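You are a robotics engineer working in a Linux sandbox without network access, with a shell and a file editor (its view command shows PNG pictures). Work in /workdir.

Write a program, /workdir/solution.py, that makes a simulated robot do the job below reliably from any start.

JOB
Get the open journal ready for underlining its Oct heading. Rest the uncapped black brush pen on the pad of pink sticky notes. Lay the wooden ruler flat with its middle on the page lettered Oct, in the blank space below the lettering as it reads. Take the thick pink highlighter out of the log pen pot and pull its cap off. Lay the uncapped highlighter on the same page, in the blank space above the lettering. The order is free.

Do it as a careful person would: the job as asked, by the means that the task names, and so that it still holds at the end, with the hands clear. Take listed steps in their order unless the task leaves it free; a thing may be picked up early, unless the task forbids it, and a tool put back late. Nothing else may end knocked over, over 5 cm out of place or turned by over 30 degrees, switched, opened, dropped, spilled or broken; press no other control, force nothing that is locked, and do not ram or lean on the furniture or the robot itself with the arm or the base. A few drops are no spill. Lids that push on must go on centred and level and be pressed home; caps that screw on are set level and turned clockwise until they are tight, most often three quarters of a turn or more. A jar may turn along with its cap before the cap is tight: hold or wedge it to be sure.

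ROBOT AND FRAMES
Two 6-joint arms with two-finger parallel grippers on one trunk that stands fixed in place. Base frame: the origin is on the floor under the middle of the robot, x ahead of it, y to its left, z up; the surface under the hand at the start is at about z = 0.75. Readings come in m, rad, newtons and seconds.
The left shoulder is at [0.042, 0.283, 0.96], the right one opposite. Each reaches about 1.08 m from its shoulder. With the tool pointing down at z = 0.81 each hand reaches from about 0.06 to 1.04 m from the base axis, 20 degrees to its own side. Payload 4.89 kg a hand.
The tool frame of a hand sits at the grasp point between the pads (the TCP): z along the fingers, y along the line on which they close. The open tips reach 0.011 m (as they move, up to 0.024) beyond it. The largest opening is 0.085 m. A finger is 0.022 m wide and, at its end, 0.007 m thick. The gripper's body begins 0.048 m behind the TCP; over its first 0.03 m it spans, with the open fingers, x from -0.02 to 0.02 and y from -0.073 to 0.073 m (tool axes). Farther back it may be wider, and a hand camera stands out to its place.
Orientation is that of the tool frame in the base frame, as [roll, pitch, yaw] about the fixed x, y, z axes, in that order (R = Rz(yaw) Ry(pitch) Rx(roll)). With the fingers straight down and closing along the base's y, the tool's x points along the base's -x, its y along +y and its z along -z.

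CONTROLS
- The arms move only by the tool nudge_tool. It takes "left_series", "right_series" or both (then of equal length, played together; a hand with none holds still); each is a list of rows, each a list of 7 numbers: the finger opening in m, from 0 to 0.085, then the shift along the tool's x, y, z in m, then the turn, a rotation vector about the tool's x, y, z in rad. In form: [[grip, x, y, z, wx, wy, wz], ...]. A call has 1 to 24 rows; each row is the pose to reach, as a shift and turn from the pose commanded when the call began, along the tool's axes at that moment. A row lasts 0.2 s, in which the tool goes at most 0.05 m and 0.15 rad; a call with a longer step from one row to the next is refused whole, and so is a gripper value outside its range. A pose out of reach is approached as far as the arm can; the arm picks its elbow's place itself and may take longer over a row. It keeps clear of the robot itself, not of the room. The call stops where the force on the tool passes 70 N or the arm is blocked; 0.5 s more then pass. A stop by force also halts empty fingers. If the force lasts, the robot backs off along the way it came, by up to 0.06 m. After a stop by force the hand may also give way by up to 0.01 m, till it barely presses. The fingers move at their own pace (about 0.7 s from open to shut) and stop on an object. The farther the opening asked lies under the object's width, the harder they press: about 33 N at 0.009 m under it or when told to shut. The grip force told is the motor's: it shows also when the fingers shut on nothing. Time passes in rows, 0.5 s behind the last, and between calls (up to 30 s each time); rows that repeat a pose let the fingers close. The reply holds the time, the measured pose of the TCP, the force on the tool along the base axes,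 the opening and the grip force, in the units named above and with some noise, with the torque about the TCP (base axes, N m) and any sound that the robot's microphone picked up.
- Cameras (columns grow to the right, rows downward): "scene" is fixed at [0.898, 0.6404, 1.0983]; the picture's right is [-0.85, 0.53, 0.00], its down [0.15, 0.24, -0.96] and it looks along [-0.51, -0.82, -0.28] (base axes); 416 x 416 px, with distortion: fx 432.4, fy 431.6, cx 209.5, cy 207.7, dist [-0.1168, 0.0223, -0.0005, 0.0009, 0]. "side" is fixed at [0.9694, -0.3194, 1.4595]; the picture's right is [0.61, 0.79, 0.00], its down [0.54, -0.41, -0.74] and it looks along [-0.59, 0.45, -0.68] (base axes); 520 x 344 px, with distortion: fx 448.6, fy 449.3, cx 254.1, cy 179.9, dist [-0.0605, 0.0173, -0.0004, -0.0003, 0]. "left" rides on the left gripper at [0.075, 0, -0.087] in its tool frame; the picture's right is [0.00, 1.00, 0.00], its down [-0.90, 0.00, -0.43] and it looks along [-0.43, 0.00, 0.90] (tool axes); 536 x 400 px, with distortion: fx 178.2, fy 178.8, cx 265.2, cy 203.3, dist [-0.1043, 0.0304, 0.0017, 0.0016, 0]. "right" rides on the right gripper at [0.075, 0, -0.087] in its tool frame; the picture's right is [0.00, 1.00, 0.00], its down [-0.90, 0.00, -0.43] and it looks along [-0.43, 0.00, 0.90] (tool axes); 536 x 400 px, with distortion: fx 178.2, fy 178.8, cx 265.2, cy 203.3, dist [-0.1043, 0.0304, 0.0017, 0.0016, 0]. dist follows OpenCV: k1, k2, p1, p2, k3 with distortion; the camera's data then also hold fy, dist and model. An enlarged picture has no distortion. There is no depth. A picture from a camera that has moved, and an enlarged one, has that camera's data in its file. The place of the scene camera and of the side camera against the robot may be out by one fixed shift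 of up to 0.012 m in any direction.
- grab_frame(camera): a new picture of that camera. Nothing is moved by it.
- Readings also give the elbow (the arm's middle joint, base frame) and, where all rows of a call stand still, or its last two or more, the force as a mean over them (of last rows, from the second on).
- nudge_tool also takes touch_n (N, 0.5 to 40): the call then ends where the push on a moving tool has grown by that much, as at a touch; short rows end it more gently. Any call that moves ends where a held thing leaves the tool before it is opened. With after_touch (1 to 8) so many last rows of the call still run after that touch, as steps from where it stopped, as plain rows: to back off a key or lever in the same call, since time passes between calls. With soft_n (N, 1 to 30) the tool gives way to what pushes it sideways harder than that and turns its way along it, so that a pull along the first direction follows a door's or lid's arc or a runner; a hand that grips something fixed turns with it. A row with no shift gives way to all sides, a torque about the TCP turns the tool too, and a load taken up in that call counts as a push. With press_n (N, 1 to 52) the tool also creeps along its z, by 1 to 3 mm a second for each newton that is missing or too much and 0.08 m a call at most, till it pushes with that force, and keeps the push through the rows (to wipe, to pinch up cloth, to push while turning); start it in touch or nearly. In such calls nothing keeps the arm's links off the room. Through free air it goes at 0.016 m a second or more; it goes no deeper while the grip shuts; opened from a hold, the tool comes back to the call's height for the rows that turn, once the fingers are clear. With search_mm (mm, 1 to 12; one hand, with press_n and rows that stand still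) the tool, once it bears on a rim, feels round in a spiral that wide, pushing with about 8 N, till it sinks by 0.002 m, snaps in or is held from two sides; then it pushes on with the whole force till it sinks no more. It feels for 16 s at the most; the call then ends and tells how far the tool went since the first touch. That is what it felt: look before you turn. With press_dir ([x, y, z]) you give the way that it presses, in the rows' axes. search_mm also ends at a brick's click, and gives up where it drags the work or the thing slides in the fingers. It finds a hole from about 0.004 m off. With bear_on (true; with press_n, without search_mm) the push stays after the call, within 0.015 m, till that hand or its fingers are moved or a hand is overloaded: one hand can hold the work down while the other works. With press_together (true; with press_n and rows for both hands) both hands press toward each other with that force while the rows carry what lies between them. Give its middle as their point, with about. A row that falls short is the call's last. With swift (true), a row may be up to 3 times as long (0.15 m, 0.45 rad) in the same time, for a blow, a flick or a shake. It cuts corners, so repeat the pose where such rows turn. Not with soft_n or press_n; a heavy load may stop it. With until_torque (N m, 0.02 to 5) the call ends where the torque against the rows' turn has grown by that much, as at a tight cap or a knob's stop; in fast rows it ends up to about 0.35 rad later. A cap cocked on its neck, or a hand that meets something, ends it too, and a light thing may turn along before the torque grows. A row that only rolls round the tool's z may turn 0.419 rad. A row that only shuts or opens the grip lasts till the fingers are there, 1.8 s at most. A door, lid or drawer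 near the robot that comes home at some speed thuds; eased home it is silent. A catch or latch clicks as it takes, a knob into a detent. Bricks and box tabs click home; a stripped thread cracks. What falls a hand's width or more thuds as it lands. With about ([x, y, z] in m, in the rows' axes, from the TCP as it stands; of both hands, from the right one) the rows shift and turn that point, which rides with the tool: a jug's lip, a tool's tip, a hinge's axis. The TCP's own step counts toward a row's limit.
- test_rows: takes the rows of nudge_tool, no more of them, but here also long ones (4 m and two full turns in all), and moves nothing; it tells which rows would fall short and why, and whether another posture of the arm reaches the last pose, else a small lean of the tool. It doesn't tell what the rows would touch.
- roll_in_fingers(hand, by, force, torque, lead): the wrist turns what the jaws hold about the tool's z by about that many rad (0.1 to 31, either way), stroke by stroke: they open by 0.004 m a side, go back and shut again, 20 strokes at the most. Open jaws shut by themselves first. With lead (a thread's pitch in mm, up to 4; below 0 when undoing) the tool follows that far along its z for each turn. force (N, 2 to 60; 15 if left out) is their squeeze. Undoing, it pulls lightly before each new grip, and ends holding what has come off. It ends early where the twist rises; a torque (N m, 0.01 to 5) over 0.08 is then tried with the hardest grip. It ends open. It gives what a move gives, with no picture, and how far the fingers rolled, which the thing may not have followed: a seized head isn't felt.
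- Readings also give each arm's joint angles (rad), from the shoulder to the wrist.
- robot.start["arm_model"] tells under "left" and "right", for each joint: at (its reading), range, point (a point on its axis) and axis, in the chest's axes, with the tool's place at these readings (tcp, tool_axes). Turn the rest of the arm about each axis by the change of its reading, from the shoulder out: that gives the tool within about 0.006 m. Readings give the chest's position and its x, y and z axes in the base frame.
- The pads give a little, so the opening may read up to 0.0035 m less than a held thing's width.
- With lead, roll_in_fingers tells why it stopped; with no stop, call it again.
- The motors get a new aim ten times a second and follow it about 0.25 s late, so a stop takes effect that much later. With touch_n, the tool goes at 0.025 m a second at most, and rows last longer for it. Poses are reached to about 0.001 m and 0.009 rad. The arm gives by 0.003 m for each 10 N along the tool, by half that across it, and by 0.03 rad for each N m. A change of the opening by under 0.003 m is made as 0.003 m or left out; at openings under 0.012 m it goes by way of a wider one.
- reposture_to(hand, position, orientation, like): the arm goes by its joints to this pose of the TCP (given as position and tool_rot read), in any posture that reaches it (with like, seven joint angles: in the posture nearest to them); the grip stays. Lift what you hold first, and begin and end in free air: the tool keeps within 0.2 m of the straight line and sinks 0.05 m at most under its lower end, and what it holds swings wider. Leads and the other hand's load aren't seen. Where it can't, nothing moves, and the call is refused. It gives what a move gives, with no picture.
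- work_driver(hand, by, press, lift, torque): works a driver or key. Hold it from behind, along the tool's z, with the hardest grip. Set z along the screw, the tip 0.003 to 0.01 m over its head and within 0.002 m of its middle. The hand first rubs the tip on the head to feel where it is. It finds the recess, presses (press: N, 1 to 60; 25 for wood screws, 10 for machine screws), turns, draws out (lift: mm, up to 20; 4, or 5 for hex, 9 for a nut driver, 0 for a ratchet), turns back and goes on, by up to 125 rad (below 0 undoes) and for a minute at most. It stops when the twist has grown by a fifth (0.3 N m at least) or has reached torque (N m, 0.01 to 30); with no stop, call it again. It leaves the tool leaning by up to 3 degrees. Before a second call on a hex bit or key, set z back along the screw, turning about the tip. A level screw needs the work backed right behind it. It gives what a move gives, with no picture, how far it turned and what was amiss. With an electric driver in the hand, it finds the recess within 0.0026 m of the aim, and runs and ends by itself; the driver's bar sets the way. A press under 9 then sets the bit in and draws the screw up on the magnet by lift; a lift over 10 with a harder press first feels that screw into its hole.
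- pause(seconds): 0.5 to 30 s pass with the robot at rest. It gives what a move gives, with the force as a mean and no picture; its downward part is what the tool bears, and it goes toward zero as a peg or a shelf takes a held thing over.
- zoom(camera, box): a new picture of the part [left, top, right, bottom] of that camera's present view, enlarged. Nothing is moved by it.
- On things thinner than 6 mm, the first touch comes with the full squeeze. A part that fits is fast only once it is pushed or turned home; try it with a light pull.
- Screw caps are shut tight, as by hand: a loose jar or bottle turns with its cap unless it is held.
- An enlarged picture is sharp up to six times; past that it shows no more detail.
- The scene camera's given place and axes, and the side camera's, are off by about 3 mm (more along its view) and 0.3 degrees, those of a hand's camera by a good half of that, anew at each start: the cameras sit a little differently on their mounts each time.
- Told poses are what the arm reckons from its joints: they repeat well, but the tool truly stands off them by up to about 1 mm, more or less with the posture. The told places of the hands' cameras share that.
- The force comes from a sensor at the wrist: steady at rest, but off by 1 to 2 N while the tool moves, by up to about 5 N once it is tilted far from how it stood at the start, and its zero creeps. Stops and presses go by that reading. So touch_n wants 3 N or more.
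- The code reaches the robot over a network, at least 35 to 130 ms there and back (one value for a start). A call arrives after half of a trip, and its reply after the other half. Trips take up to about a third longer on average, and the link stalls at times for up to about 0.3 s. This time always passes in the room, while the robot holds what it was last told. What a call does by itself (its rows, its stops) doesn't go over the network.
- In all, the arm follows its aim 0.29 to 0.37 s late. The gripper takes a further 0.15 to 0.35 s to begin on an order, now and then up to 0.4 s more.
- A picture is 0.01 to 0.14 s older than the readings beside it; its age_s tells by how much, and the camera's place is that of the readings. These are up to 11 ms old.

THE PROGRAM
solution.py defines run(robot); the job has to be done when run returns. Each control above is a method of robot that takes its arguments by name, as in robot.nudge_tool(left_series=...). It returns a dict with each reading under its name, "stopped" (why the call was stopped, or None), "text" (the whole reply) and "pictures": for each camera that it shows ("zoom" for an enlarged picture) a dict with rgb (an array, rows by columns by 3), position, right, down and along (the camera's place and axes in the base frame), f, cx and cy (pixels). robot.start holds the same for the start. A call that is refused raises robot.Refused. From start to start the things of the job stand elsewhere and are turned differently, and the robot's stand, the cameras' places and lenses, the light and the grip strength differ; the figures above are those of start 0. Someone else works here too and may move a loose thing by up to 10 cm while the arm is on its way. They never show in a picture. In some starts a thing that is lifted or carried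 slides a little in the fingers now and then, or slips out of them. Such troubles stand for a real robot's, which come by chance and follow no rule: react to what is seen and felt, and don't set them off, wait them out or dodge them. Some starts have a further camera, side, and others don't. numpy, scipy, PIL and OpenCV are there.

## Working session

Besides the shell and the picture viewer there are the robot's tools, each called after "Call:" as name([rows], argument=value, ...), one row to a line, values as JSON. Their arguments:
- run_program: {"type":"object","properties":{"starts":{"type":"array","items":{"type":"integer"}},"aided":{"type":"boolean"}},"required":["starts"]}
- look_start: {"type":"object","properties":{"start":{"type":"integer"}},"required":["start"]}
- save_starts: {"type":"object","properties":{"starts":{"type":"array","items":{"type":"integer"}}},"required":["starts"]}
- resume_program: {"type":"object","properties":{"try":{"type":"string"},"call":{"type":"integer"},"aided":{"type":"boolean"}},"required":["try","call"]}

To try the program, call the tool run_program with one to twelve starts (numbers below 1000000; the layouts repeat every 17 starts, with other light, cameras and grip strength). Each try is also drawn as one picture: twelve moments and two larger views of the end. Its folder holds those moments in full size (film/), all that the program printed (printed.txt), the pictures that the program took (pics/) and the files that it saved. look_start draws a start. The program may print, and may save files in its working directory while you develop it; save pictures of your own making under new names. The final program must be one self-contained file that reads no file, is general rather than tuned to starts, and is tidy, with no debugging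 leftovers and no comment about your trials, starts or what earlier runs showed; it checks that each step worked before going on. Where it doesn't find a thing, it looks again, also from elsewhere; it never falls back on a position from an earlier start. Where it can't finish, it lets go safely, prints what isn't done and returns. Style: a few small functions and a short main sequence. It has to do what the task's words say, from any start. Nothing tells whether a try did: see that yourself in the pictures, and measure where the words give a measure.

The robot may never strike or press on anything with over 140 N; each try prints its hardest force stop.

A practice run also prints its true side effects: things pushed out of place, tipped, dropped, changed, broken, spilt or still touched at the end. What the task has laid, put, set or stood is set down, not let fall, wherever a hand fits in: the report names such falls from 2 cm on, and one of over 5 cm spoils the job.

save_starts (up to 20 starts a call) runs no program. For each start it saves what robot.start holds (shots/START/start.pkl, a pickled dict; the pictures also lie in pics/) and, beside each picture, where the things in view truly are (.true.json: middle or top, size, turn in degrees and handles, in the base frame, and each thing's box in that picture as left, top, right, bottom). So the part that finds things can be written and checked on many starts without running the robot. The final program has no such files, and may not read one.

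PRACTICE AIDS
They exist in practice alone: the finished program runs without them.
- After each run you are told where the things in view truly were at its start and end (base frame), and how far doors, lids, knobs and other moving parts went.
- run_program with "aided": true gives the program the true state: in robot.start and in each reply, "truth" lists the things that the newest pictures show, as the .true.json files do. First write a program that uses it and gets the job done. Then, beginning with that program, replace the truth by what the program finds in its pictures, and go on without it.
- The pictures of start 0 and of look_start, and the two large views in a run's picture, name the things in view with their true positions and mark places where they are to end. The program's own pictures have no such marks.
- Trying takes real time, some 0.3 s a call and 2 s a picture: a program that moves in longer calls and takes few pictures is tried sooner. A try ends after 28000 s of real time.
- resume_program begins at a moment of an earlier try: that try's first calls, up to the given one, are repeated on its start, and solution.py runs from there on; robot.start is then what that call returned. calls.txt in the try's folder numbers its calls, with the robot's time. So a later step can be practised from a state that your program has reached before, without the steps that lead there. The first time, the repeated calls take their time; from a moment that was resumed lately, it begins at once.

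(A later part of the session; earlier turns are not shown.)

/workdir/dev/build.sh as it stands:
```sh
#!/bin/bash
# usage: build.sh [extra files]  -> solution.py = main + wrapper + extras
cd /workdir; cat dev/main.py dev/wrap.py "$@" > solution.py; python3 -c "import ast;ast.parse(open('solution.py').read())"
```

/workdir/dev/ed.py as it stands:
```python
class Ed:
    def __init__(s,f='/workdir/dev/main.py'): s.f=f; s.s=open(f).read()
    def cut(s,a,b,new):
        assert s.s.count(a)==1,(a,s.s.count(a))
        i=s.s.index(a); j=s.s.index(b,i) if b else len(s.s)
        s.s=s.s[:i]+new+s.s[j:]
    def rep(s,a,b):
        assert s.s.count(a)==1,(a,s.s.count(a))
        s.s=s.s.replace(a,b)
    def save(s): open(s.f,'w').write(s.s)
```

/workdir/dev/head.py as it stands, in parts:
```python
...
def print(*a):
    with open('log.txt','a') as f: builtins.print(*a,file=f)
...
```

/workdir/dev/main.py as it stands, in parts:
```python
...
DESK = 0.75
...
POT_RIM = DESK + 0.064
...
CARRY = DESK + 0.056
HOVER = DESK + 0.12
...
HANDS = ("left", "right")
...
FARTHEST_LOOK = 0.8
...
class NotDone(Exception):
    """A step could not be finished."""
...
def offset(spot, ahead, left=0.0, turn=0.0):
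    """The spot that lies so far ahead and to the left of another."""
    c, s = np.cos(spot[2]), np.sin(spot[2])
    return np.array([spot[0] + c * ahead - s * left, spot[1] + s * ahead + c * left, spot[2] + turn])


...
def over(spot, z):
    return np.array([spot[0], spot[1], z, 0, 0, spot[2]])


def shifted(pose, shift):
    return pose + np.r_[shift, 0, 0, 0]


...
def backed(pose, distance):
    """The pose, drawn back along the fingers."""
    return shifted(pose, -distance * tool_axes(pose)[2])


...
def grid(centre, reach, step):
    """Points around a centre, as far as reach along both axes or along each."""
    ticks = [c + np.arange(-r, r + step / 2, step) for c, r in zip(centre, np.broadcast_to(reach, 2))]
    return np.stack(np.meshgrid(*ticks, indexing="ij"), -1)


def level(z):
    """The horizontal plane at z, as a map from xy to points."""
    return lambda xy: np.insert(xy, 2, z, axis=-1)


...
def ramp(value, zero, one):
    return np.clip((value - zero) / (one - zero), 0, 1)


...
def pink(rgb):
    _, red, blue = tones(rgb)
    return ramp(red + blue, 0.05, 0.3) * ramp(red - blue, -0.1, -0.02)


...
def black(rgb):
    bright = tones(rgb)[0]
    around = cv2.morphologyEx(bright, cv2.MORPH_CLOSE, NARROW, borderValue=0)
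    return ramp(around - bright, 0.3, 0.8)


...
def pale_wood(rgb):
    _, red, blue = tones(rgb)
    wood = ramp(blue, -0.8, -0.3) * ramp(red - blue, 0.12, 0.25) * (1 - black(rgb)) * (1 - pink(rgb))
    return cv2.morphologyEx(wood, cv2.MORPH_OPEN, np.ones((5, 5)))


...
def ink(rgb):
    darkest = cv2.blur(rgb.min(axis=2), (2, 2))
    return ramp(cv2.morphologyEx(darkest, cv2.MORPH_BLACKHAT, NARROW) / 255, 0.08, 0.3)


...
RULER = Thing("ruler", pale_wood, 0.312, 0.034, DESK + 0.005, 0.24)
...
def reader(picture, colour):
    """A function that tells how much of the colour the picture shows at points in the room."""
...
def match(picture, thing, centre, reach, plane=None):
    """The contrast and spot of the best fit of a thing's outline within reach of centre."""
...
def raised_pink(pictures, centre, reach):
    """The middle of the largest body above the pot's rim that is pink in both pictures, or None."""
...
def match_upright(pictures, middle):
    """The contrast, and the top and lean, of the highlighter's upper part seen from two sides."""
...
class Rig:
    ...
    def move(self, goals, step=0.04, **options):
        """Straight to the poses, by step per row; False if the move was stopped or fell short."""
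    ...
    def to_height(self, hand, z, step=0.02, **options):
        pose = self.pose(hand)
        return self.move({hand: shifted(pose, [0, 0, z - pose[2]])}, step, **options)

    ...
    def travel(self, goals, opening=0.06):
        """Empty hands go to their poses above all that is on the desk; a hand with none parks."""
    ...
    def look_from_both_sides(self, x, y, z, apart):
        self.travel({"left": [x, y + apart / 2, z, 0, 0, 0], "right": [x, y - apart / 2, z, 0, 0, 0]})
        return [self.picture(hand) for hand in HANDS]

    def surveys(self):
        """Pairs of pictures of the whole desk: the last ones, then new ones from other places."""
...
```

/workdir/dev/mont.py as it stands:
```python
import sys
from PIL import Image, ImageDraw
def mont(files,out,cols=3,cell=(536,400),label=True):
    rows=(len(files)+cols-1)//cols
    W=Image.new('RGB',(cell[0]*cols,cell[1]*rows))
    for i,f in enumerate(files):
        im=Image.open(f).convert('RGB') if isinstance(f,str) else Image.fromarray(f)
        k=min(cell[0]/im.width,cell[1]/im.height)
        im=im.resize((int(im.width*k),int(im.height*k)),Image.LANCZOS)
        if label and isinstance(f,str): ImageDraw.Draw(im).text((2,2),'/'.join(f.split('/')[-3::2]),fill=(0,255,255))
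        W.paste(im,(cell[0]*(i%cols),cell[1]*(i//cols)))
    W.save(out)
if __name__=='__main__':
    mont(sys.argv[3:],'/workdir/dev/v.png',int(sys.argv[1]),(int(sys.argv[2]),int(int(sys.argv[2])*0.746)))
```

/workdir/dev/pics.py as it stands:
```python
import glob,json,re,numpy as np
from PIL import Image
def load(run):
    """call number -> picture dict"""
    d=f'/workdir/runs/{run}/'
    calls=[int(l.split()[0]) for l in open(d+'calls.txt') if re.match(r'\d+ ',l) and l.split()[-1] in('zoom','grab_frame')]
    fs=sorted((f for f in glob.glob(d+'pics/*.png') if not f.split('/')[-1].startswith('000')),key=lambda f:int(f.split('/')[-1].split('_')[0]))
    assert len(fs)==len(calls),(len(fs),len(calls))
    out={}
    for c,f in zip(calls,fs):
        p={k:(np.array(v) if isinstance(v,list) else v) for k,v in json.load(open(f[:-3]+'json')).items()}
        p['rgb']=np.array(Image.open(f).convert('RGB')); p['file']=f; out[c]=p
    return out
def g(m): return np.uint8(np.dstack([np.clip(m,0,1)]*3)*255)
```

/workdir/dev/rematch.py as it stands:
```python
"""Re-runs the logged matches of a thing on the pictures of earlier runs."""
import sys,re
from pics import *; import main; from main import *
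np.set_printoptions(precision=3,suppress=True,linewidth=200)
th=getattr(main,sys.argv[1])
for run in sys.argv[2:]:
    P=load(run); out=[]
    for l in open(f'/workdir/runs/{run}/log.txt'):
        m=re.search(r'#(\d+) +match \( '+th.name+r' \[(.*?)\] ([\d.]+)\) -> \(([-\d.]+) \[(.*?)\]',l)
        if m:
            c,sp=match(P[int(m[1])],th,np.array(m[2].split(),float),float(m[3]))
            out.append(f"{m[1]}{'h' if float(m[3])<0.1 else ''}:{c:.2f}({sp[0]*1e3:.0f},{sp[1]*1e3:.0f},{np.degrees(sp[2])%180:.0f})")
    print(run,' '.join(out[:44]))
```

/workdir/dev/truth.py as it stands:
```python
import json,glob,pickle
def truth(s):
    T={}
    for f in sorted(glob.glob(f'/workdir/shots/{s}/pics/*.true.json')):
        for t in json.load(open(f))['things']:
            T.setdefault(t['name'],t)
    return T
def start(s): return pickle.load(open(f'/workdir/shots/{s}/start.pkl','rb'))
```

```bash
cd /workdir/dev; cat > e1.py <<'EOF'
from ed import Ed
e=Ed()
e.cut('def tones(rgb):','def pink(rgb):','''def log_colours(rgb):
    """Log brightness, and red and blue against green, which exposure changes little; also the desk's two."""
    r, g, b = cv2.split(np.log(cv2.GaussianBlur(rgb.astype(np.float32), (0, 0), 0.7) + 4))
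    desk = (r - b > 0.6) & (r > 4.2) & (r < 5.5)
    usual = desk.mean() < 0.02
    return r, r - g, b - g, DESK_TONE if usual else (np.median((r - g)[desk]), np.median((b - g)[desk]))


def tones(rgb):
    """Brightness, red and blue, freed of the colour cast that shows on the desk."""
    bright, red, blue, desk = log_colours(rgb)
    return bright, red - 0.8 * (desk[0] - DESK_TONE[0]), blue - 0.5 * (desk[1] - DESK_TONE[1])


''')
e.rep('QUARTER = np.pi / 2\n','DESK_TONE = (0.27, -0.64)  # log of red and of blue against green, in white light\nQUARTER = np.pi / 2\n')
e.rep('''        points += [(length / 2 - depth, t * width) for t in np.linspace(-0.35, 0.35, 12)]
''','''        points += [(end * (length / 2 - depth), t * width) for end in (-1, 1) for t in np.linspace(0.03, 0.35, 6)]
''')
e.save()
EOF
python3 e1.py
cat > t2.py <<'EOF'
from pics import *; from main import *; from mont import mont
ims=[]
def pw2(rgb):
    _, red, blue = tones(rgb)
    _,_,b,desk=log_colours(rgb)
    paler=b-desk[1]
    wood = ramp(paler, 0.03, 0.2) * ramp(red - blue, 0.14, 0.28) * (1 - black(rgb)) * (1 - pink(rgb))
    return cv2.morphologyEx(wood, cv2.MORPH_OPEN, np.ones((5, 5)))
for run,ns in (('016_start4',[61,93]),('016_start10',[16,12])):
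    P=load(run)
    for n in ns:
        im=P[n]['rgb']; ims+=[im,g(pale_wood(im)),g(pw2(im))]
mont(ims,'v.png',3,(420,310))
EOF
python3 t2.py
```

```text
(no output)
```

View /workdir/dev/v.png

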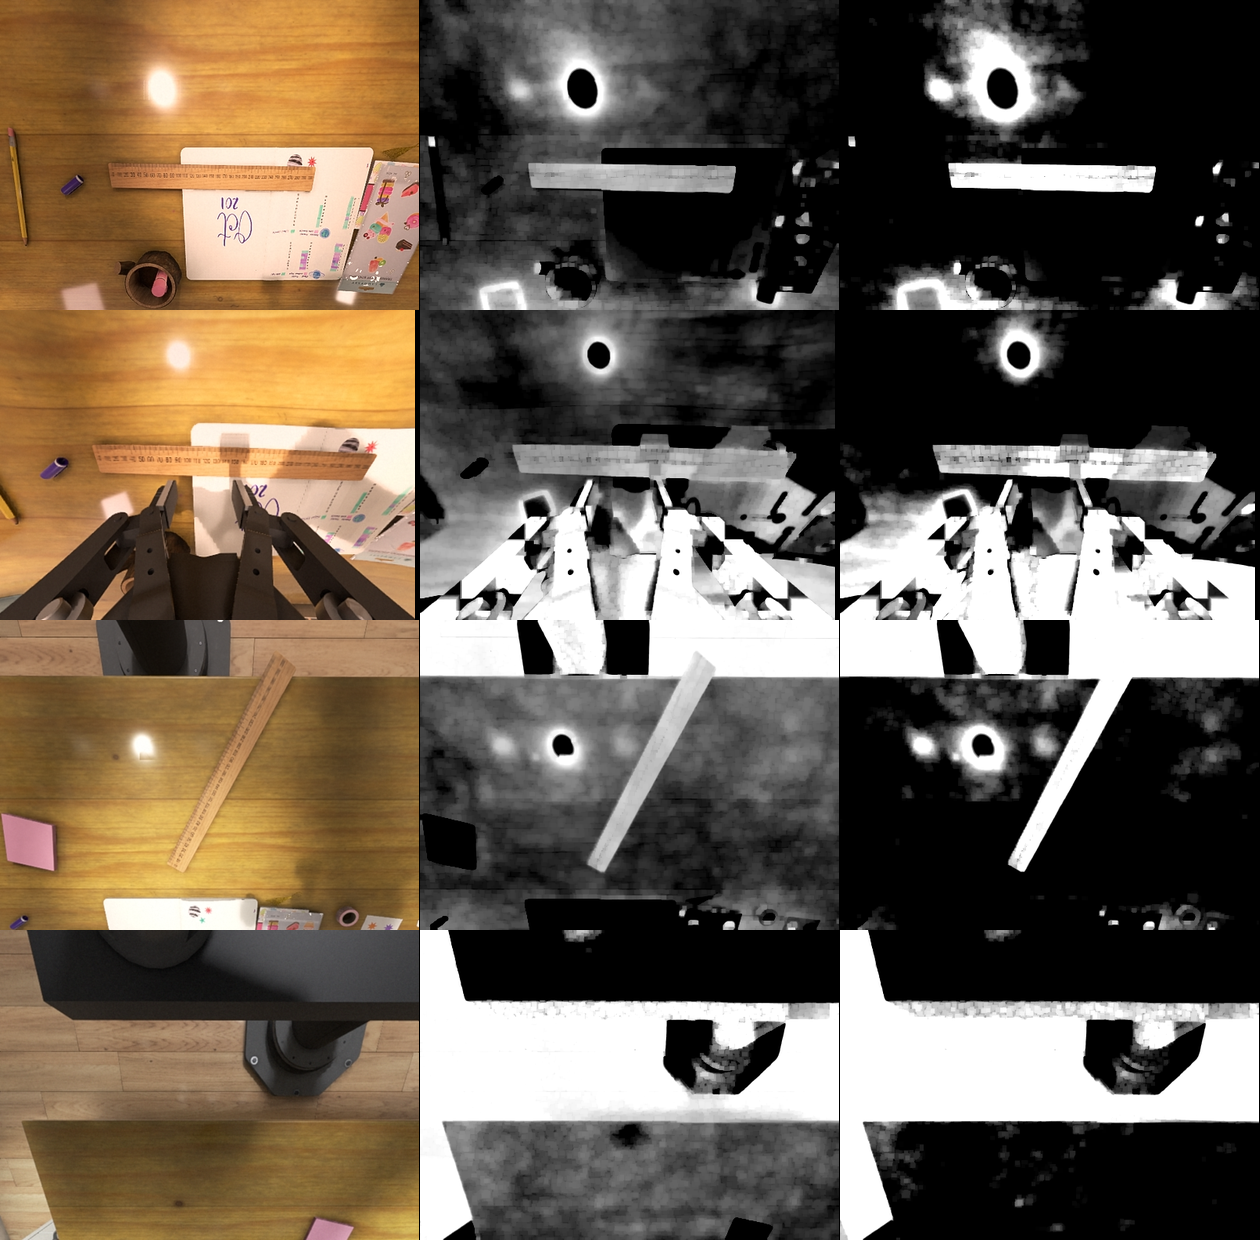

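```bash
cd /workdir/dev; nproc; cat > t3.py <<'EOF'
import sys,re
from truth import *; from pics import *; import main; from main import *
from multiprocessing import Pool
cv2.setNumThreads(1)
np.set_printoptions(precision=3,suppress=True,linewidth=200)
def mk(a,b,c,d):
    def f(rgb):
        _, red, blue = tones(rgb)
        _,_,bb,desk=log_colours(rgb)
        wood = ramp(bb-desk[1], a, b) * ramp(red - blue, c, d) * (1 - black(rgb)) * (1 - pink(rgb))
        return cv2.morphologyEx(wood, cv2.MORPH_OPEN, np.ones((5, 5)))
    return f
V=[pale_wood,mk(0,.3,.15,.35),mk(-.02,.35,.15,.4),mk(0.02,.25,.2,.45)]
def one(s):
    T=truth(s); d=start(s); c=T['ruler']['centre'][:2]; out=[]
    for f in V:
        th=RULER._replace(colour=f)
        fits=[match(d['pictures'][h],th,(0.56,d["pictures"][h]["position"][1]),(0.29,0.33)) for h in HANDS]
        good=[sc for sc,sp in fits if norm(sp[:2]-c)<0.015]; bad=[sc for sc,sp in fits if norm(sp[:2]-c)>0.1]
        out.append((max(good,default=0),max(bad,default=0)))
    return out
if __name__=='__main__':
    with Pool() as p: a=np.array(p.map(one,range(77)))
    for i in range(len(V)): print(i,'good',np.percentile(a[:,i,0],[0,3,10,50,100]),'bad',np.percentile(a[:,i,1],[50,90,100]),np.where(a[:,i,0]<=a[:,i,1])[0])
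EOF
time python3 t3.py
```

```text
2
0 good [0.    0.    0.    0.303 0.482] bad [0.159 0.26  0.56 ] [ 5 10 18 22 27 28 33 35 38 43 44 48 52 53 54 62 67 69 75]
1 good [0.    0.    0.249 0.446 0.697] bad [0.124 0.262 0.635] [18 35 38 44 48 53 54 69 75]
2 good [0.    0.    0.078 0.368 0.564] bad [0.13  0.311 0.609] [10 18 27 35 38 44 48 53 54 67 69 75]
3 good [0.    0.    0.253 0.522 0.722] bad [0.142 0.329 0.63 ] [18 35 38 44 48 52 53 54 69 75]
real	6m31.403s
user	9m26.417s
sys	0m6.679s
```

```bash
cd /workdir/dev; diff main_v2.py main.py; cat > t2.py <<'EOF'
from t3 import *
from mont import mont
f=V[3]; th=RULER._replace(colour=f); ims=[]
for s in [18,35,38,44,48,52,53,54,69,75]:
    T=truth(s); d=start(s); c=T['ruler']['centre'][:2]
    fits=[match(d['pictures'][h],th,(0.56,d["pictures"][h]["position"][1]),(0.29,0.33)) for h in HANDS]
    print(s,c,T['ruler']['yaw'],[(round(a,2),b) for a,b in fits])
    h='left' if c[1]>0 else 'right'
    if len(ims)<12: ims+=[d['pictures'][h]['rgb'],g(f(d['pictures'][h]['rgb']))]
mont(ims,'v.png',4,(380,284))
EOF
python3 t2.py
```

```text
33a34
> DESK_TONE = (0.27, -0.64)  # log of red and of blue against green, in white light
117,118c118,119
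< def tones(rgb):
<     """Log brightness, and red and blue against green, which exposure changes little."""
---
> def log_colours(rgb):
>     """Log brightness, and red and blue against green, which exposure changes little; also the desk's two."""
120c121,129
<     return r, r - g, b - g
---
>     desk = (r - b > 0.6) & (r > 4.2) & (r < 5.5)
>     usual = desk.mean() < 0.02
>     return r, r - g, b - g, DESK_TONE if usual else (np.median((r - g)[desk]), np.median((b - g)[desk]))
> 
> 
> def tones(rgb):
>     """Brightness, red and blue, freed of the colour cast that shows on the desk."""
>     bright, red, blue, desk = log_colours(rgb)
>     return bright, red - 0.8 * (desk[0] - DESK_TONE[0]), blue - 0.5 * (desk[1] - DESK_TONE[1])
213c222
<         points += [(length / 2 - depth, t * width) for t in np.linspace(-0.35, 0.35, 12)]
---
>         points += [(end * (length / 2 - depth), t * width) for end in (-1, 1) for t in np.linspace(0.03, 0.35, 6)]
18 [0.412, 0.266] -164.0 [(np.float64(0.36), array([0.411, 0.266, 0.279])), (np.float64(0.4), array([ 0.282, -0.374, -1.516]))]
35 [0.412, 0.266] -164.0 [(np.float64(0.39), array([0.407, 0.265, 0.273])), (np.float64(0.53), array([ 0.276, -0.346, -1.557]))]
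38 [0.407, 0.141] 86.0 [(np.float64(0.14), array([0.786, 0.091, 1.481])), (np.float64(0.2), array([ 0.649, -0.379, -0.155]))]
44 [0.41, 0.175] 150.0 [(np.float64(0.61), array([ 0.278,  0.337, -1.577])), (np.float64(0.32), array([ 0.499,  0.116, -0.517]))]
48 [0.327, 0.064] -99.0 [(np.float64(0.14), array([0.414, 0.482, 1.362])), (np.float64(0.18), array([ 0.632, -0.418, -0.162]))]
52 [0.412, 0.266] -164.0 [(np.float64(0.5), array([0.462, 0.28 , 0.277])), (np.float64(0.44), array([ 0.607, -0.619, -0.004]))]
53 [0.342, 0.201] -85.0 [(np.float64(0.14), array([ 0.347,  0.201, -1.414])), (np.float64(0.33), array([ 0.351,  0.092, -1.48 ]))]
54 [0.367, 0.351] 119.0 [(np.float64(0.15), array([0.65 , 0.34 , 0.544])), (np.float64(0.13), array([ 0.276, -0.459, -1.389]))]
69 [0.412, 0.266] -164.0 [(np.float64(0.61), array([0.41 , 0.267, 0.28 ])), (np.float64(0.63), array([ 0.278, -0.369, -1.552]))]
75 [0.402, 0.128] -113.0 [(np.float64(0.18), array([0.436, 0.203, 1.349])), (np.float64(0.37), array([0.39 , 0.107, 1.182]))]
```

View /workdir/dev/v.png

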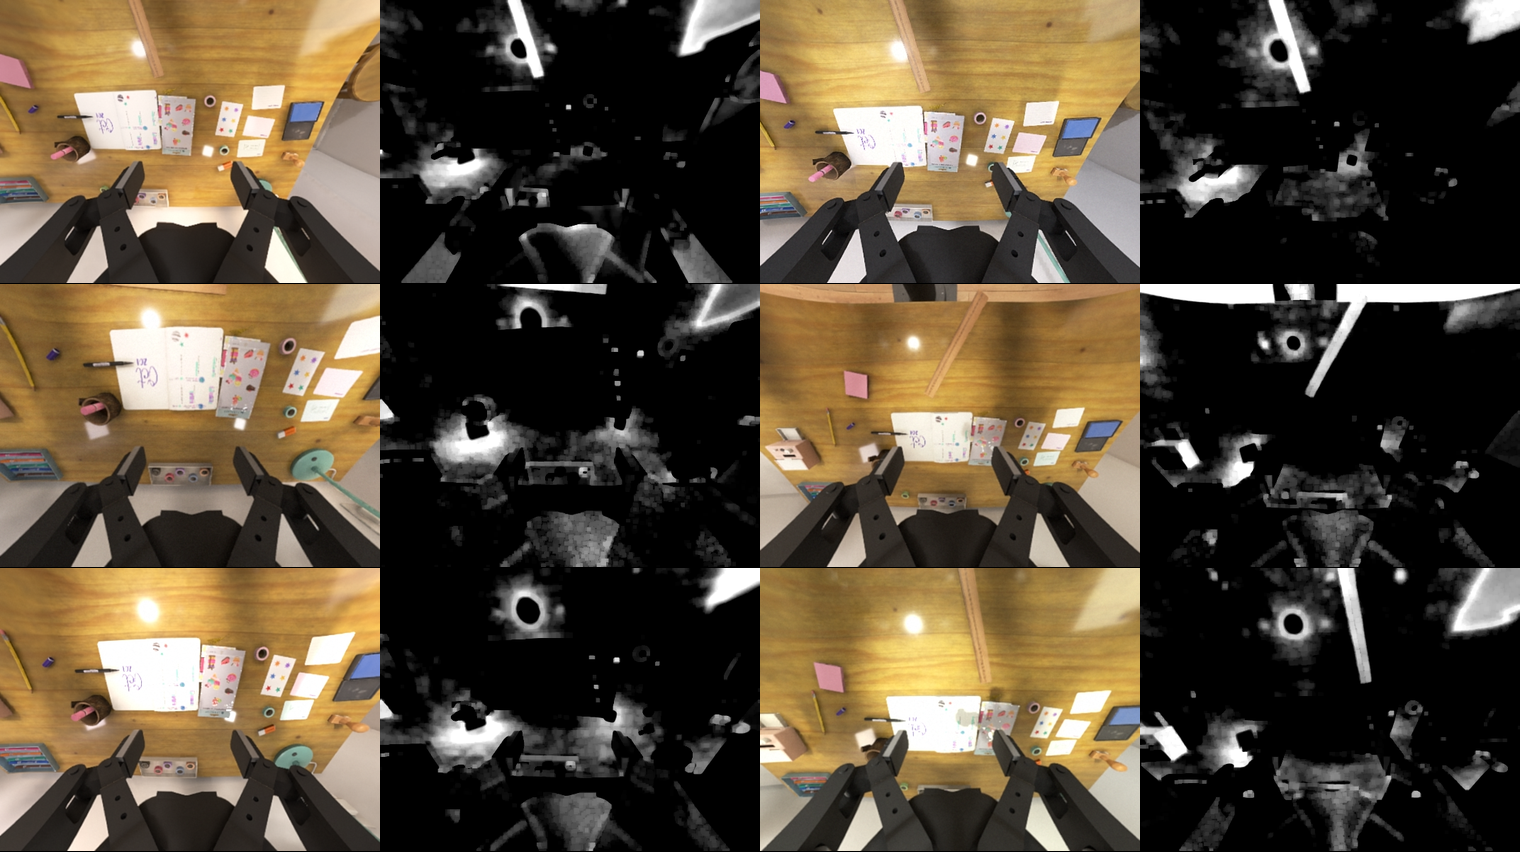

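```bash
cd /workdir/dev; cat > e1.py <<'EOF'
from ed import Ed
e=Ed()
e.cut('def log_colours(rgb):','def pink(rgb):','''def cast_and_tones(rgb):
    """The colour cast that shows on the desk, the log brightness, and log red and blue against green."""
    r, g, b = cv2.split(np.log(cv2.GaussianBlur(rgb.astype(np.float32), (0, 0), 0.7) + 4))
    desk = (r - b > 0.6) & (r > 4.2) & (r < 5.5)
    seen = np.median([(r - g)[desk], (b - g)[desk]], axis=1) if desk.mean() > 0.02 else DESK_TONE
    return np.subtract(seen, DESK_TONE).tolist(), r, r - g, b - g


def tones(rgb, shares=(0.8, 0.5)):
    """Brightness, red and blue, less the shares of the desk's cast that paler things have too."""
    cast, bright, red, blue = cast_and_tones(rgb)
    return bright, red - shares[0] * cast[0], blue - shares[1] * cast[1]


''')
e.cut('def pale_wood(rgb):','def ink(rgb):','''def pale_wood(rgb):
    _, red, blue = tones(rgb, (1, 1))
    wood = ramp(blue - DESK_TONE[1], 0.02, 0.28) * ramp(red - blue, 0.2, 0.45) * (1 - black(rgb)) * (1 - pink(rgb))
    return cv2.morphologyEx(wood, cv2.MORPH_OPEN, np.ones((5, 5)))


def bare_desk(rgb):
    blue = cv2.blur(tones(rgb, (1, 1))[2], (3, 3))
    return ramp(abs(blue - DESK_TONE[1]), 0.25, 0.15) * (1 - black(rgb))


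''')
e.rep('''if len(body) > 40 and np.ptp(body[:, 2]) > 0.025]''','''
              if len(body) > 40 and np.ptp(body[:, 2]) > max(0.025, 0.6 * np.ptp(body[:, :2], axis=0).max())]''')
e.rep('for body in bodies \n','for body in bodies\n')
e.save()
EOF
python3 e1.py;  python3 rematch.py RULER 016_start4 016_start10 016_start1 016_start2 016_start5 016_start9 014_start1 014_start2 014_start3 014_start11; for t in PEN JOURNAL PAD MARKER; do python3 rematch.py $t 016_start4 016_start10 016_start1 016_start2 016_start5 016_start9 | cut -c1-200; done; grep raised_pink ../runs/016_start4/log.txt | cut -c1-150 | head
```

```text
016_start4 012:0.72(406,141,86) 039:0.71(406,141,86) 043h:0.22(408,153,87) 061:0.73(538,57,89) 063:0.71(538,57,89) 065:0.14(325,238,91) 067:0.67(539,56,89) 069:0.13(326,243,90) 071:0.73(538,56,89) 073:0.19(582,404,32) 075:0.13(588,484,30) 077:0.12(663,-383,178) 079:0.18(710,-410,165) 087:0.72(538,57,89) 089:0.71(538,57,89) 093h:0.35(537,55,90) 098:0.71(538,58,89) 100:0.72(538,57,89) 102:0.73(538,57,89) 104:0.71(538,58,89) 108h:0.28(538,56,89) 113:0.70(538,57,89) 115:0.73(538,57,89) 119h:0.16(542,54,89) 137:0.67(540,57,90) 139:0.71(541,49,90) 150:0.71(541,49,90) 161:0.71(540,49,90) 163:0.71(540,50,90) 167h:0.35(540,58,90) 172:0.70(540,50,90) 176h:0.27(538,50,91) 181:0.70(540,49,90) 185h:0.27(541,48,90) 197:0.70(540,51,91) 201h:0.06(539,3,179) 212:0.70(540,51,91) 214:0.71(541,51,90) 216:0.71(541,50,91) 218:0.70(540,53,91) 222h:0.30(539,58,91) 227:0.70(540,51,90) 231h:0.29(539,52,91) 236:0.70(541,52,91)
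016_start10 012:0.22(273,-307,91) 014:0.23(273,-319,91) 016:0.56(409,173,150) 018:0.54(409,174,150) 020:0.15(768,-438,8) 022:0.18(715,-530,5) 030:0.23(273,-307,90) 032:0.22(274,-316,90) 034:0.54(410,173,150) 036:0.53(409,173,150) 038:0.17(800,-434,4) 040:0.16(801,-432,179) 048:0.55(409,174,150) 075:0.56(409,174,150) 077:0.53(409,173,150) 079:0.54(409,173,150) 083h:0.28(444,154,149) 097:0.60(543,109,70) 099:0.61(544,109,70) 103h:0.34(552,126,70) 121:0.73(640,4,90) 174:0.71(640,2,90)
016_start1 012:0.68(413,265,16) 039:0.70(413,265,16) 043h:0.36(424,268,16) 056:0.57(449,227,65) 060h:0.38(456,241,65) 078:0.69(646,55,90) 130:0.67(647,55,89)
016_start2 012:0.66(343,200,96) 039:0.68(342,200,96) 043h:0.31(340,231,96) 061:0.70(594,54,90) 114:0.70(594,54,90)
016_start5 012:0.66(469,118,55) 040:0.68(469,118,55) 044h:0.24(452,91,56) 062:0.76(641,106,90) 114:0.77(640,105,90)
016_start9 012:0.57(364,311,50) 039:0.56(364,311,50) 043h:0.37(373,322,51) 061:0.78(591,59,89) 114:0.77(591,59,89)
014_start1 016:0.68(413,265,16) 095:0.70(413,265,16) 098h:0.54(414,265,16) 109:0.68(442,285,16) 111:0.70(442,285,16) 114h:0.66(442,285,16) 125:0.70(443,284,16) 128h:0.67(444,285,16) 146:0.67(644,51,90) 148:0.66(644,52,90) 151h:0.33(646,61,89) 169:0.62(641,60,90) 171:0.67(645,52,91) 244:0.67(645,54,91) 259:0.65(645,54,90) 274:0.67(646,54,91)
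014_start2 012:0.66(343,200,96) 038:0.67(343,200,96) 041h:0.57(342,202,95) 059:0.71(593,53,90) 108:0.72(593,54,90)
014_start3 012:0.73(364,353,119) 039:0.75(364,353,119) 042h:0.66(365,355,119) 060:0.73(586,60,90) 113:0.72(586,60,90)
014_start11 012:0.77(374,99,128) 079:0.78(374,99,128) 082h:0.72(374,99,128) 093:0.67(379,52,128) 095:0.72(379,52,128) 098h:0.64(378,52,128) 116:0.73(591,57,90) 228:0.74(591,57,89) 306:0.73(591,57,89) 397:0.72(591,56,90)
016_start4 010:0.73(578,-9,90) 016h:0.75(577,-13,89) 033:0.69(399,-336,90) 146:0.72(399,-337,90) 157:0.70(399,-337,89) 486:0.70(399,-336,90)
016_start10 010:0.74(680,-63,89) 052h:0.72(681,-65,90) 069:0.71(502,-144,90) 170:0.72(502,-144,90)
016_start1 010:0.74(676,-9,90) 016h:0.78(680,-10,89) 033:0.70(533,-150,90) 126:0.72(533,-151,90)
016_start2 010:0.71(630,-12,90) 016h:0.70(630,-12,90) 033:0.76(442,-131,90) 110:0.75(442,-131,91)
016_start5 010:0.75(678,37,90) 016h:0.71(677,34,90) 034:0.53(323,-83,152) 110:0.56(347,-95,152)
016_start9 010:0.71(629,-12,88) 016h:0.70(630,-12,90) 033:0.71(321,-246,89) 110:0.69(321,-247,89)
016_start4 035:0.84(604,152,90) 059:0.80(604,152,90) 096:0.80(604,153,90) 111:0.80(604,153,90) 135:0.79(604,153,90) 141:0.78(604,153,90) 148:0.78(604,153,90) 152:0.79(604,153,90) 159:0.78(605,152,90) 
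016_start10 071:0.80(704,101,90) 095:0.78(705,101,90) 119:0.77(705,102,90) 123:0.77(705,101,90) 160:0.77(705,101,90) 172:0.77(705,102,90) 176:0.77(705,101,90)
016_start1 035:0.85(707,151,90) 054:0.84(707,152,90) 076:0.78(707,152,90) 080:0.79(707,151,90) 116:0.78(707,151,90) 128:0.78(707,152,90) 132:0.78(707,152,90)
016_start2 035:0.81(656,152,90) 059:0.76(656,153,90) 063:0.76(656,152,90) 100:0.76(656,152,90) 112:0.76(656,152,90) 116:0.76(656,153,90)
016_start5 036:0.84(705,201,90) 060:0.80(706,202,90) 064:0.80(706,202,90) 100:0.79(706,201,90) 112:0.79(706,200,90) 116:0.79(705,202,90)
016_start9 035:0.83(655,154,90) 059:0.79(656,153,90) 063:0.78(656,154,90) 100:0.78(656,153,90) 112:0.78(656,154,90) 116:0.79(655,153,90)
016_start4 008:0.97(399,-335,42) 031:0.88(399,-334,132) 144:0.88(400,-335,132) 155:0.88(400,-334,132) 484:0.88(400,-334,132)
016_start10 008:0.92(501,-141,77) 067:0.89(502,-142,77) 168:0.90(502,-142,77)
016_start1 008:0.98(535,-150,168) 031:0.95(535,-150,78) 124:0.94(535,-150,78)
016_start2 008:0.99(442,-130,157) 031:0.95(441,-130,67) 108:0.95(442,-130,67)
016_start5 008:0.94(339,-88,112) 032:0.91(338,-88,112) 108:0.91(338,-88,112)
016_start9 008:0.80(322,-244,144) 031:0.93(322,-244,54) 108:0.92(321,-244,54)
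016_start4 
016_start10 162:0.73(779,28,91) 178:0.71(779,30,91)
016_start1 118:0.72(783,81,91) 134:0.71(783,82,91)
016_start2 102:0.76(732,83,91) 118:0.75(732,84,91)
016_start5 102:0.78(781,119,90) 118:0.80(782,120,90)
016_start9 102:0.81(728,83,91) 118:0.81(728,83,91)
 233.1 #141   raised_pink (( ) (0.550 0) 0.420) -> [ 0.8454 -0.3681  0.8397] 
 250.1 #152   raised_pink (( ) (0.550 0) 0.420) -> [ 0.8454 -0.3681  0.8397] 
 799.4 #481   raised_pink (( ) (0.550 0) 0.420) -> [ 0.8454 -0.3681  0.8397] 
 949.8 #570   raised_pink (( ) (0.550 0) 0.420) -> [ 0.8454 -0.3681  0.8397] 
```

```bash
cd /workdir/dev; grep -n "cast_and_tones\|np.ptp\|^RULER" main.py; cat > e1.py <<'EOF'
from ed import Ed
e=Ed()
e.rep('DESK + 0.005, 0.24)','DESK + 0.005, 0.38)')
e.rep('contrast < 0.3 * thing.contrast','contrast < 0.25 * thing.contrast')
e.rep('''        """Empty hands go to their poses above all that is on the desk; a hand with none parks."""''',
'''        """Empty hands go to their poses, or park, above all that is on the desk; False if out of reach."""''')
e.rep('''        if not (self.move(high) and (not low or self.move(low, 0.02))):
            raise NotDone("an arm could not get to its place")
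''','''        arrived = self.move(high) and (not low or self.move(low, 0.02))
        if self.state["stopped"]:
            raise NotDone("an arm was stopped on its way")
        return arrived
''')
e.rep('''    rig.travel({hand: over(offset(spot, along), HOVER + 0.03)}, opening)
    if not rig.to_height(hand, CARRY, 0.005, touch_n=5):
        return False
''','''    above = over(offset(spot, along), HOVER + 0.03)
    if not (rig.travel({hand: above}, opening) and rig.to_height(hand, CARRY, 0.005, touch_n=5)):
        return False
''')
e.rep('''    rig.travel({"right": backed(pose, 0.06)}, 0.045)
''','''    if not rig.travel({"right": backed(pose, 0.06)}, 0.045):
        return False
''')
e.rep('''    rig.travel({hand: shifted(lying, [0, 0, 0.06])}, 0.036)
''','''    if not rig.travel({hand: shifted(lying, [0, 0, 0.06])}, 0.036):
        raise NotDone("the cap lies out of reach")
''')
e.save()
EOF
python3 e1.py
cat > t2.py <<'EOF'
from pics import *; from main import *
np.set_printoptions(precision=3,suppress=True,linewidth=200)
for d in sorted(glob.glob('../runs/01[146]*')):
    run=d.split('/')[-1]; P=load(run); ks=sorted(P)
    pairs=[(a,b) for a,b in zip(ks,ks[1:]) if b==a+1 and 'left' in P[a]['file'] and 'right' in P[b]['file']]
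    for a,b in pairs[:9]:
        pictures=[P[a],P[b]]
        places = grid((0.55,0), 0.42, 0.004)
        cells = np.array([level(z)(places) for z in np.arange(POT_RIM + 0.006, POT_RIM + 0.07, 0.004)])
        filled = np.all([reader(picture, deep_pink)(cells) > 0.6 for picture in pictures], axis=0)
        labels, count = ndimage.label(ndimage.binary_dilation(filled, iterations=2))
        bodies = [cells[filled & (labels == n + 1)] for n in range(count)]
        print(run,a,[(len(b),str(b.mean(0)[:2]),str(np.ptp(b,axis=0))) for b in bodies if len(b)>25])
EOF
python3 t2.py 2>&1 | tr -d "'" | cut -c1-200
```

```text
118:def cast_and_tones(rgb):
128:    cast, bright, red, blue = cast_and_tones(rgb)
189:RULER = Thing("ruler", pale_wood, 0.312, 0.034, DESK + 0.005, 0.24)
278:              if len(body) > 40 and np.ptp(body[:, 2]) > max(0.025, 0.6 * np.ptp(body[:, :2], axis=0).max())]
011_start0 2 []
011_start0 5 [(416, [0.725 0.025], [0.02  0.052 0.064])]
011_start0 14 []
011_start0 17 [(429, [0.725 0.025], [0.02  0.052 0.064])]
011_start0 24 []
011_start0 27 [(471, [0.725 0.029], [0.02  0.056 0.064])]
011_start0 40 []
011_start0 43 [(405, [0.725 0.025], [0.02  0.052 0.064])]
011_start0 164 [(361, [0.725 0.03 ], [0.02  0.044 0.064])]
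014_start1 2 []
014_start1 5 [(34, [ 0.555 -0.131], [0.048 0.012 0.004]), (383, [ 0.775 -0.017], [0.02  0.044 0.064])]
014_start1 175 [(387, [ 0.775 -0.016], [0.02  0.044 0.064])]
014_start11 2 []
014_start11 5 [(425, [ 0.727 -0.023], [0.016 0.056 0.064])]
014_start11 49 []
014_start11 52 [(395, [ 0.727 -0.023], [0.016 0.056 0.064])]
014_start11 65 []
014_start11 68 [(347, [ 0.726 -0.02 ], [0.016 0.048 0.064])]
014_start11 120 [(274, [ 0.726 -0.022], [0.016 0.04  0.064])]
014_start11 178 []
014_start11 181 []
014_start2 2 [(42, [ 0.431 -0.114], [0.036 0.02  0.008])]
014_start2 5 [(422, [ 0.727 -0.027], [0.02  0.056 0.064])]
014_start2 63 [(250, [ 0.727 -0.025], [0.016 0.04  0.064])]
014_start3 2 [(58, [ 0.34  -0.314], [0.04  0.02  0.012])]
014_start3 5 [(555, [ 0.727 -0.023], [0.02  0.056 0.064])]
014_start3 64 [(394, [ 0.725 -0.022], [0.016 0.044 0.064])]
016_start1 2 []
016_start1 5 [(36, [ 0.555 -0.131], [0.048 0.012 0.004]), (391, [ 0.775 -0.017], [0.02  0.044 0.064])]
016_start1 82 [(389, [ 0.775 -0.017], [0.02  0.048 0.064])]
016_start10 2 [(27, [ 0.483 -0.123], [0.04  0.008 0.004])]
016_start10 5 [(443, [ 0.776 -0.075], [0.02  0.048 0.064])]
016_start10 24 [(31, [ 0.483 -0.123], [0.044 0.012 0.004])]
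016_start10 27 [(419, [ 0.777 -0.075], [0.02  0.044 0.064])]
016_start10 42 []
016_start10 45 [(284, [ 0.776 -0.072], [0.02  0.024 0.064])]
016_start10 125 [(413, [ 0.776 -0.075], [0.02  0.048 0.064])]
016_start2 2 [(41, [ 0.431 -0.114], [0.036 0.02  0.008])]
016_start2 5 [(420, [ 0.727 -0.027], [0.02  0.056 0.064])]
016_start2 65 [(278, [ 0.727 -0.026], [0.02  0.044 0.064])]
016_start4 2 [(51, [ 0.395 -0.287], [0.02  0.024 0.016])]
016_start4 5 [(433, [ 0.676 -0.023], [0.02  0.056 0.064]), (411, [ 0.844 -0.367], [0.036 0.096 0.064])]
016_start4 81 []
016_start4 84 [(429, [ 0.676 -0.023], [0.02  0.056 0.064]), (400, [ 0.845 -0.368], [0.036 0.096 0.064])]
016_start5 2 [(65, [ 0.343 -0.078], [0.036 0.02  0.012])]
016_start5 5 [(317, [0.771 0.031], [0.02  0.044 0.064])]
016_start5 66 [(352, [0.772 0.032], [0.02  0.044 0.064])]
016_start9 2 []
016_start9 5 [(541, [ 0.727 -0.025], [0.02  0.06  0.064])]
016_start9 65 [(419, [ 0.727 -0.021], [0.02  0.048 0.064])]
```

```bash
cd /workdir/dev; cat > e1.py <<'EOF'
from ed import Ed
e=Ed()
e.rep('"""The middle of the largest body above the pot\'s rim that is pink in both pictures, or None."""','"""The middles of the steep bodies above the pot\'s rim that are pink in both pictures, largest first."""')
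e.cut('    bodies = [body for body in bodies\n','def match_upright','''    return [body.mean(axis=0) for body in sorted(bodies, key=len, reverse=True)
            if len(body) > 40 and np.ptp(body[:, 2]) > max(0.025, *0.75 * np.ptp(body[:, :2], axis=0))]


''')
e.cut('def find_in_pot(rig):','def find_free_spot','''def measure_upright(rig, guess):
    """The top and lean of the highlighter, from close by on both sides of a guess, or None."""
    for _ in range(2):
        pair = rig.look_from_both_sides(min(guess[0], FARTHEST_LOOK), guess[1], DESK + 0.27, 0.3)
        bodies = raised_pink(pair, guess, 0.15)
        if not bodies:
            break
        contrast, rod = match_upright(pair, bodies[0])
        if contrast > 0.4 and norm(bodies[0][:2] - guess[:2]) < 0.015:
            return rod
        guess = bodies[0]
    return None


def find_in_pot(rig):
    """The top and lean of the highlighter where it stands in the pot, or None."""
    for views in rig.surveys():
        for guess in (body for pair in views[::-1] for body in raised_pink(pair, (0.55, 0), 0.42)):
            rod = measure_upright(rig, guess)
            if rod is not None:
                return rod
    return None


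''')
e.save()
EOF
python3 e1.py; ./build.sh; echo ok
```

```text
ok
```

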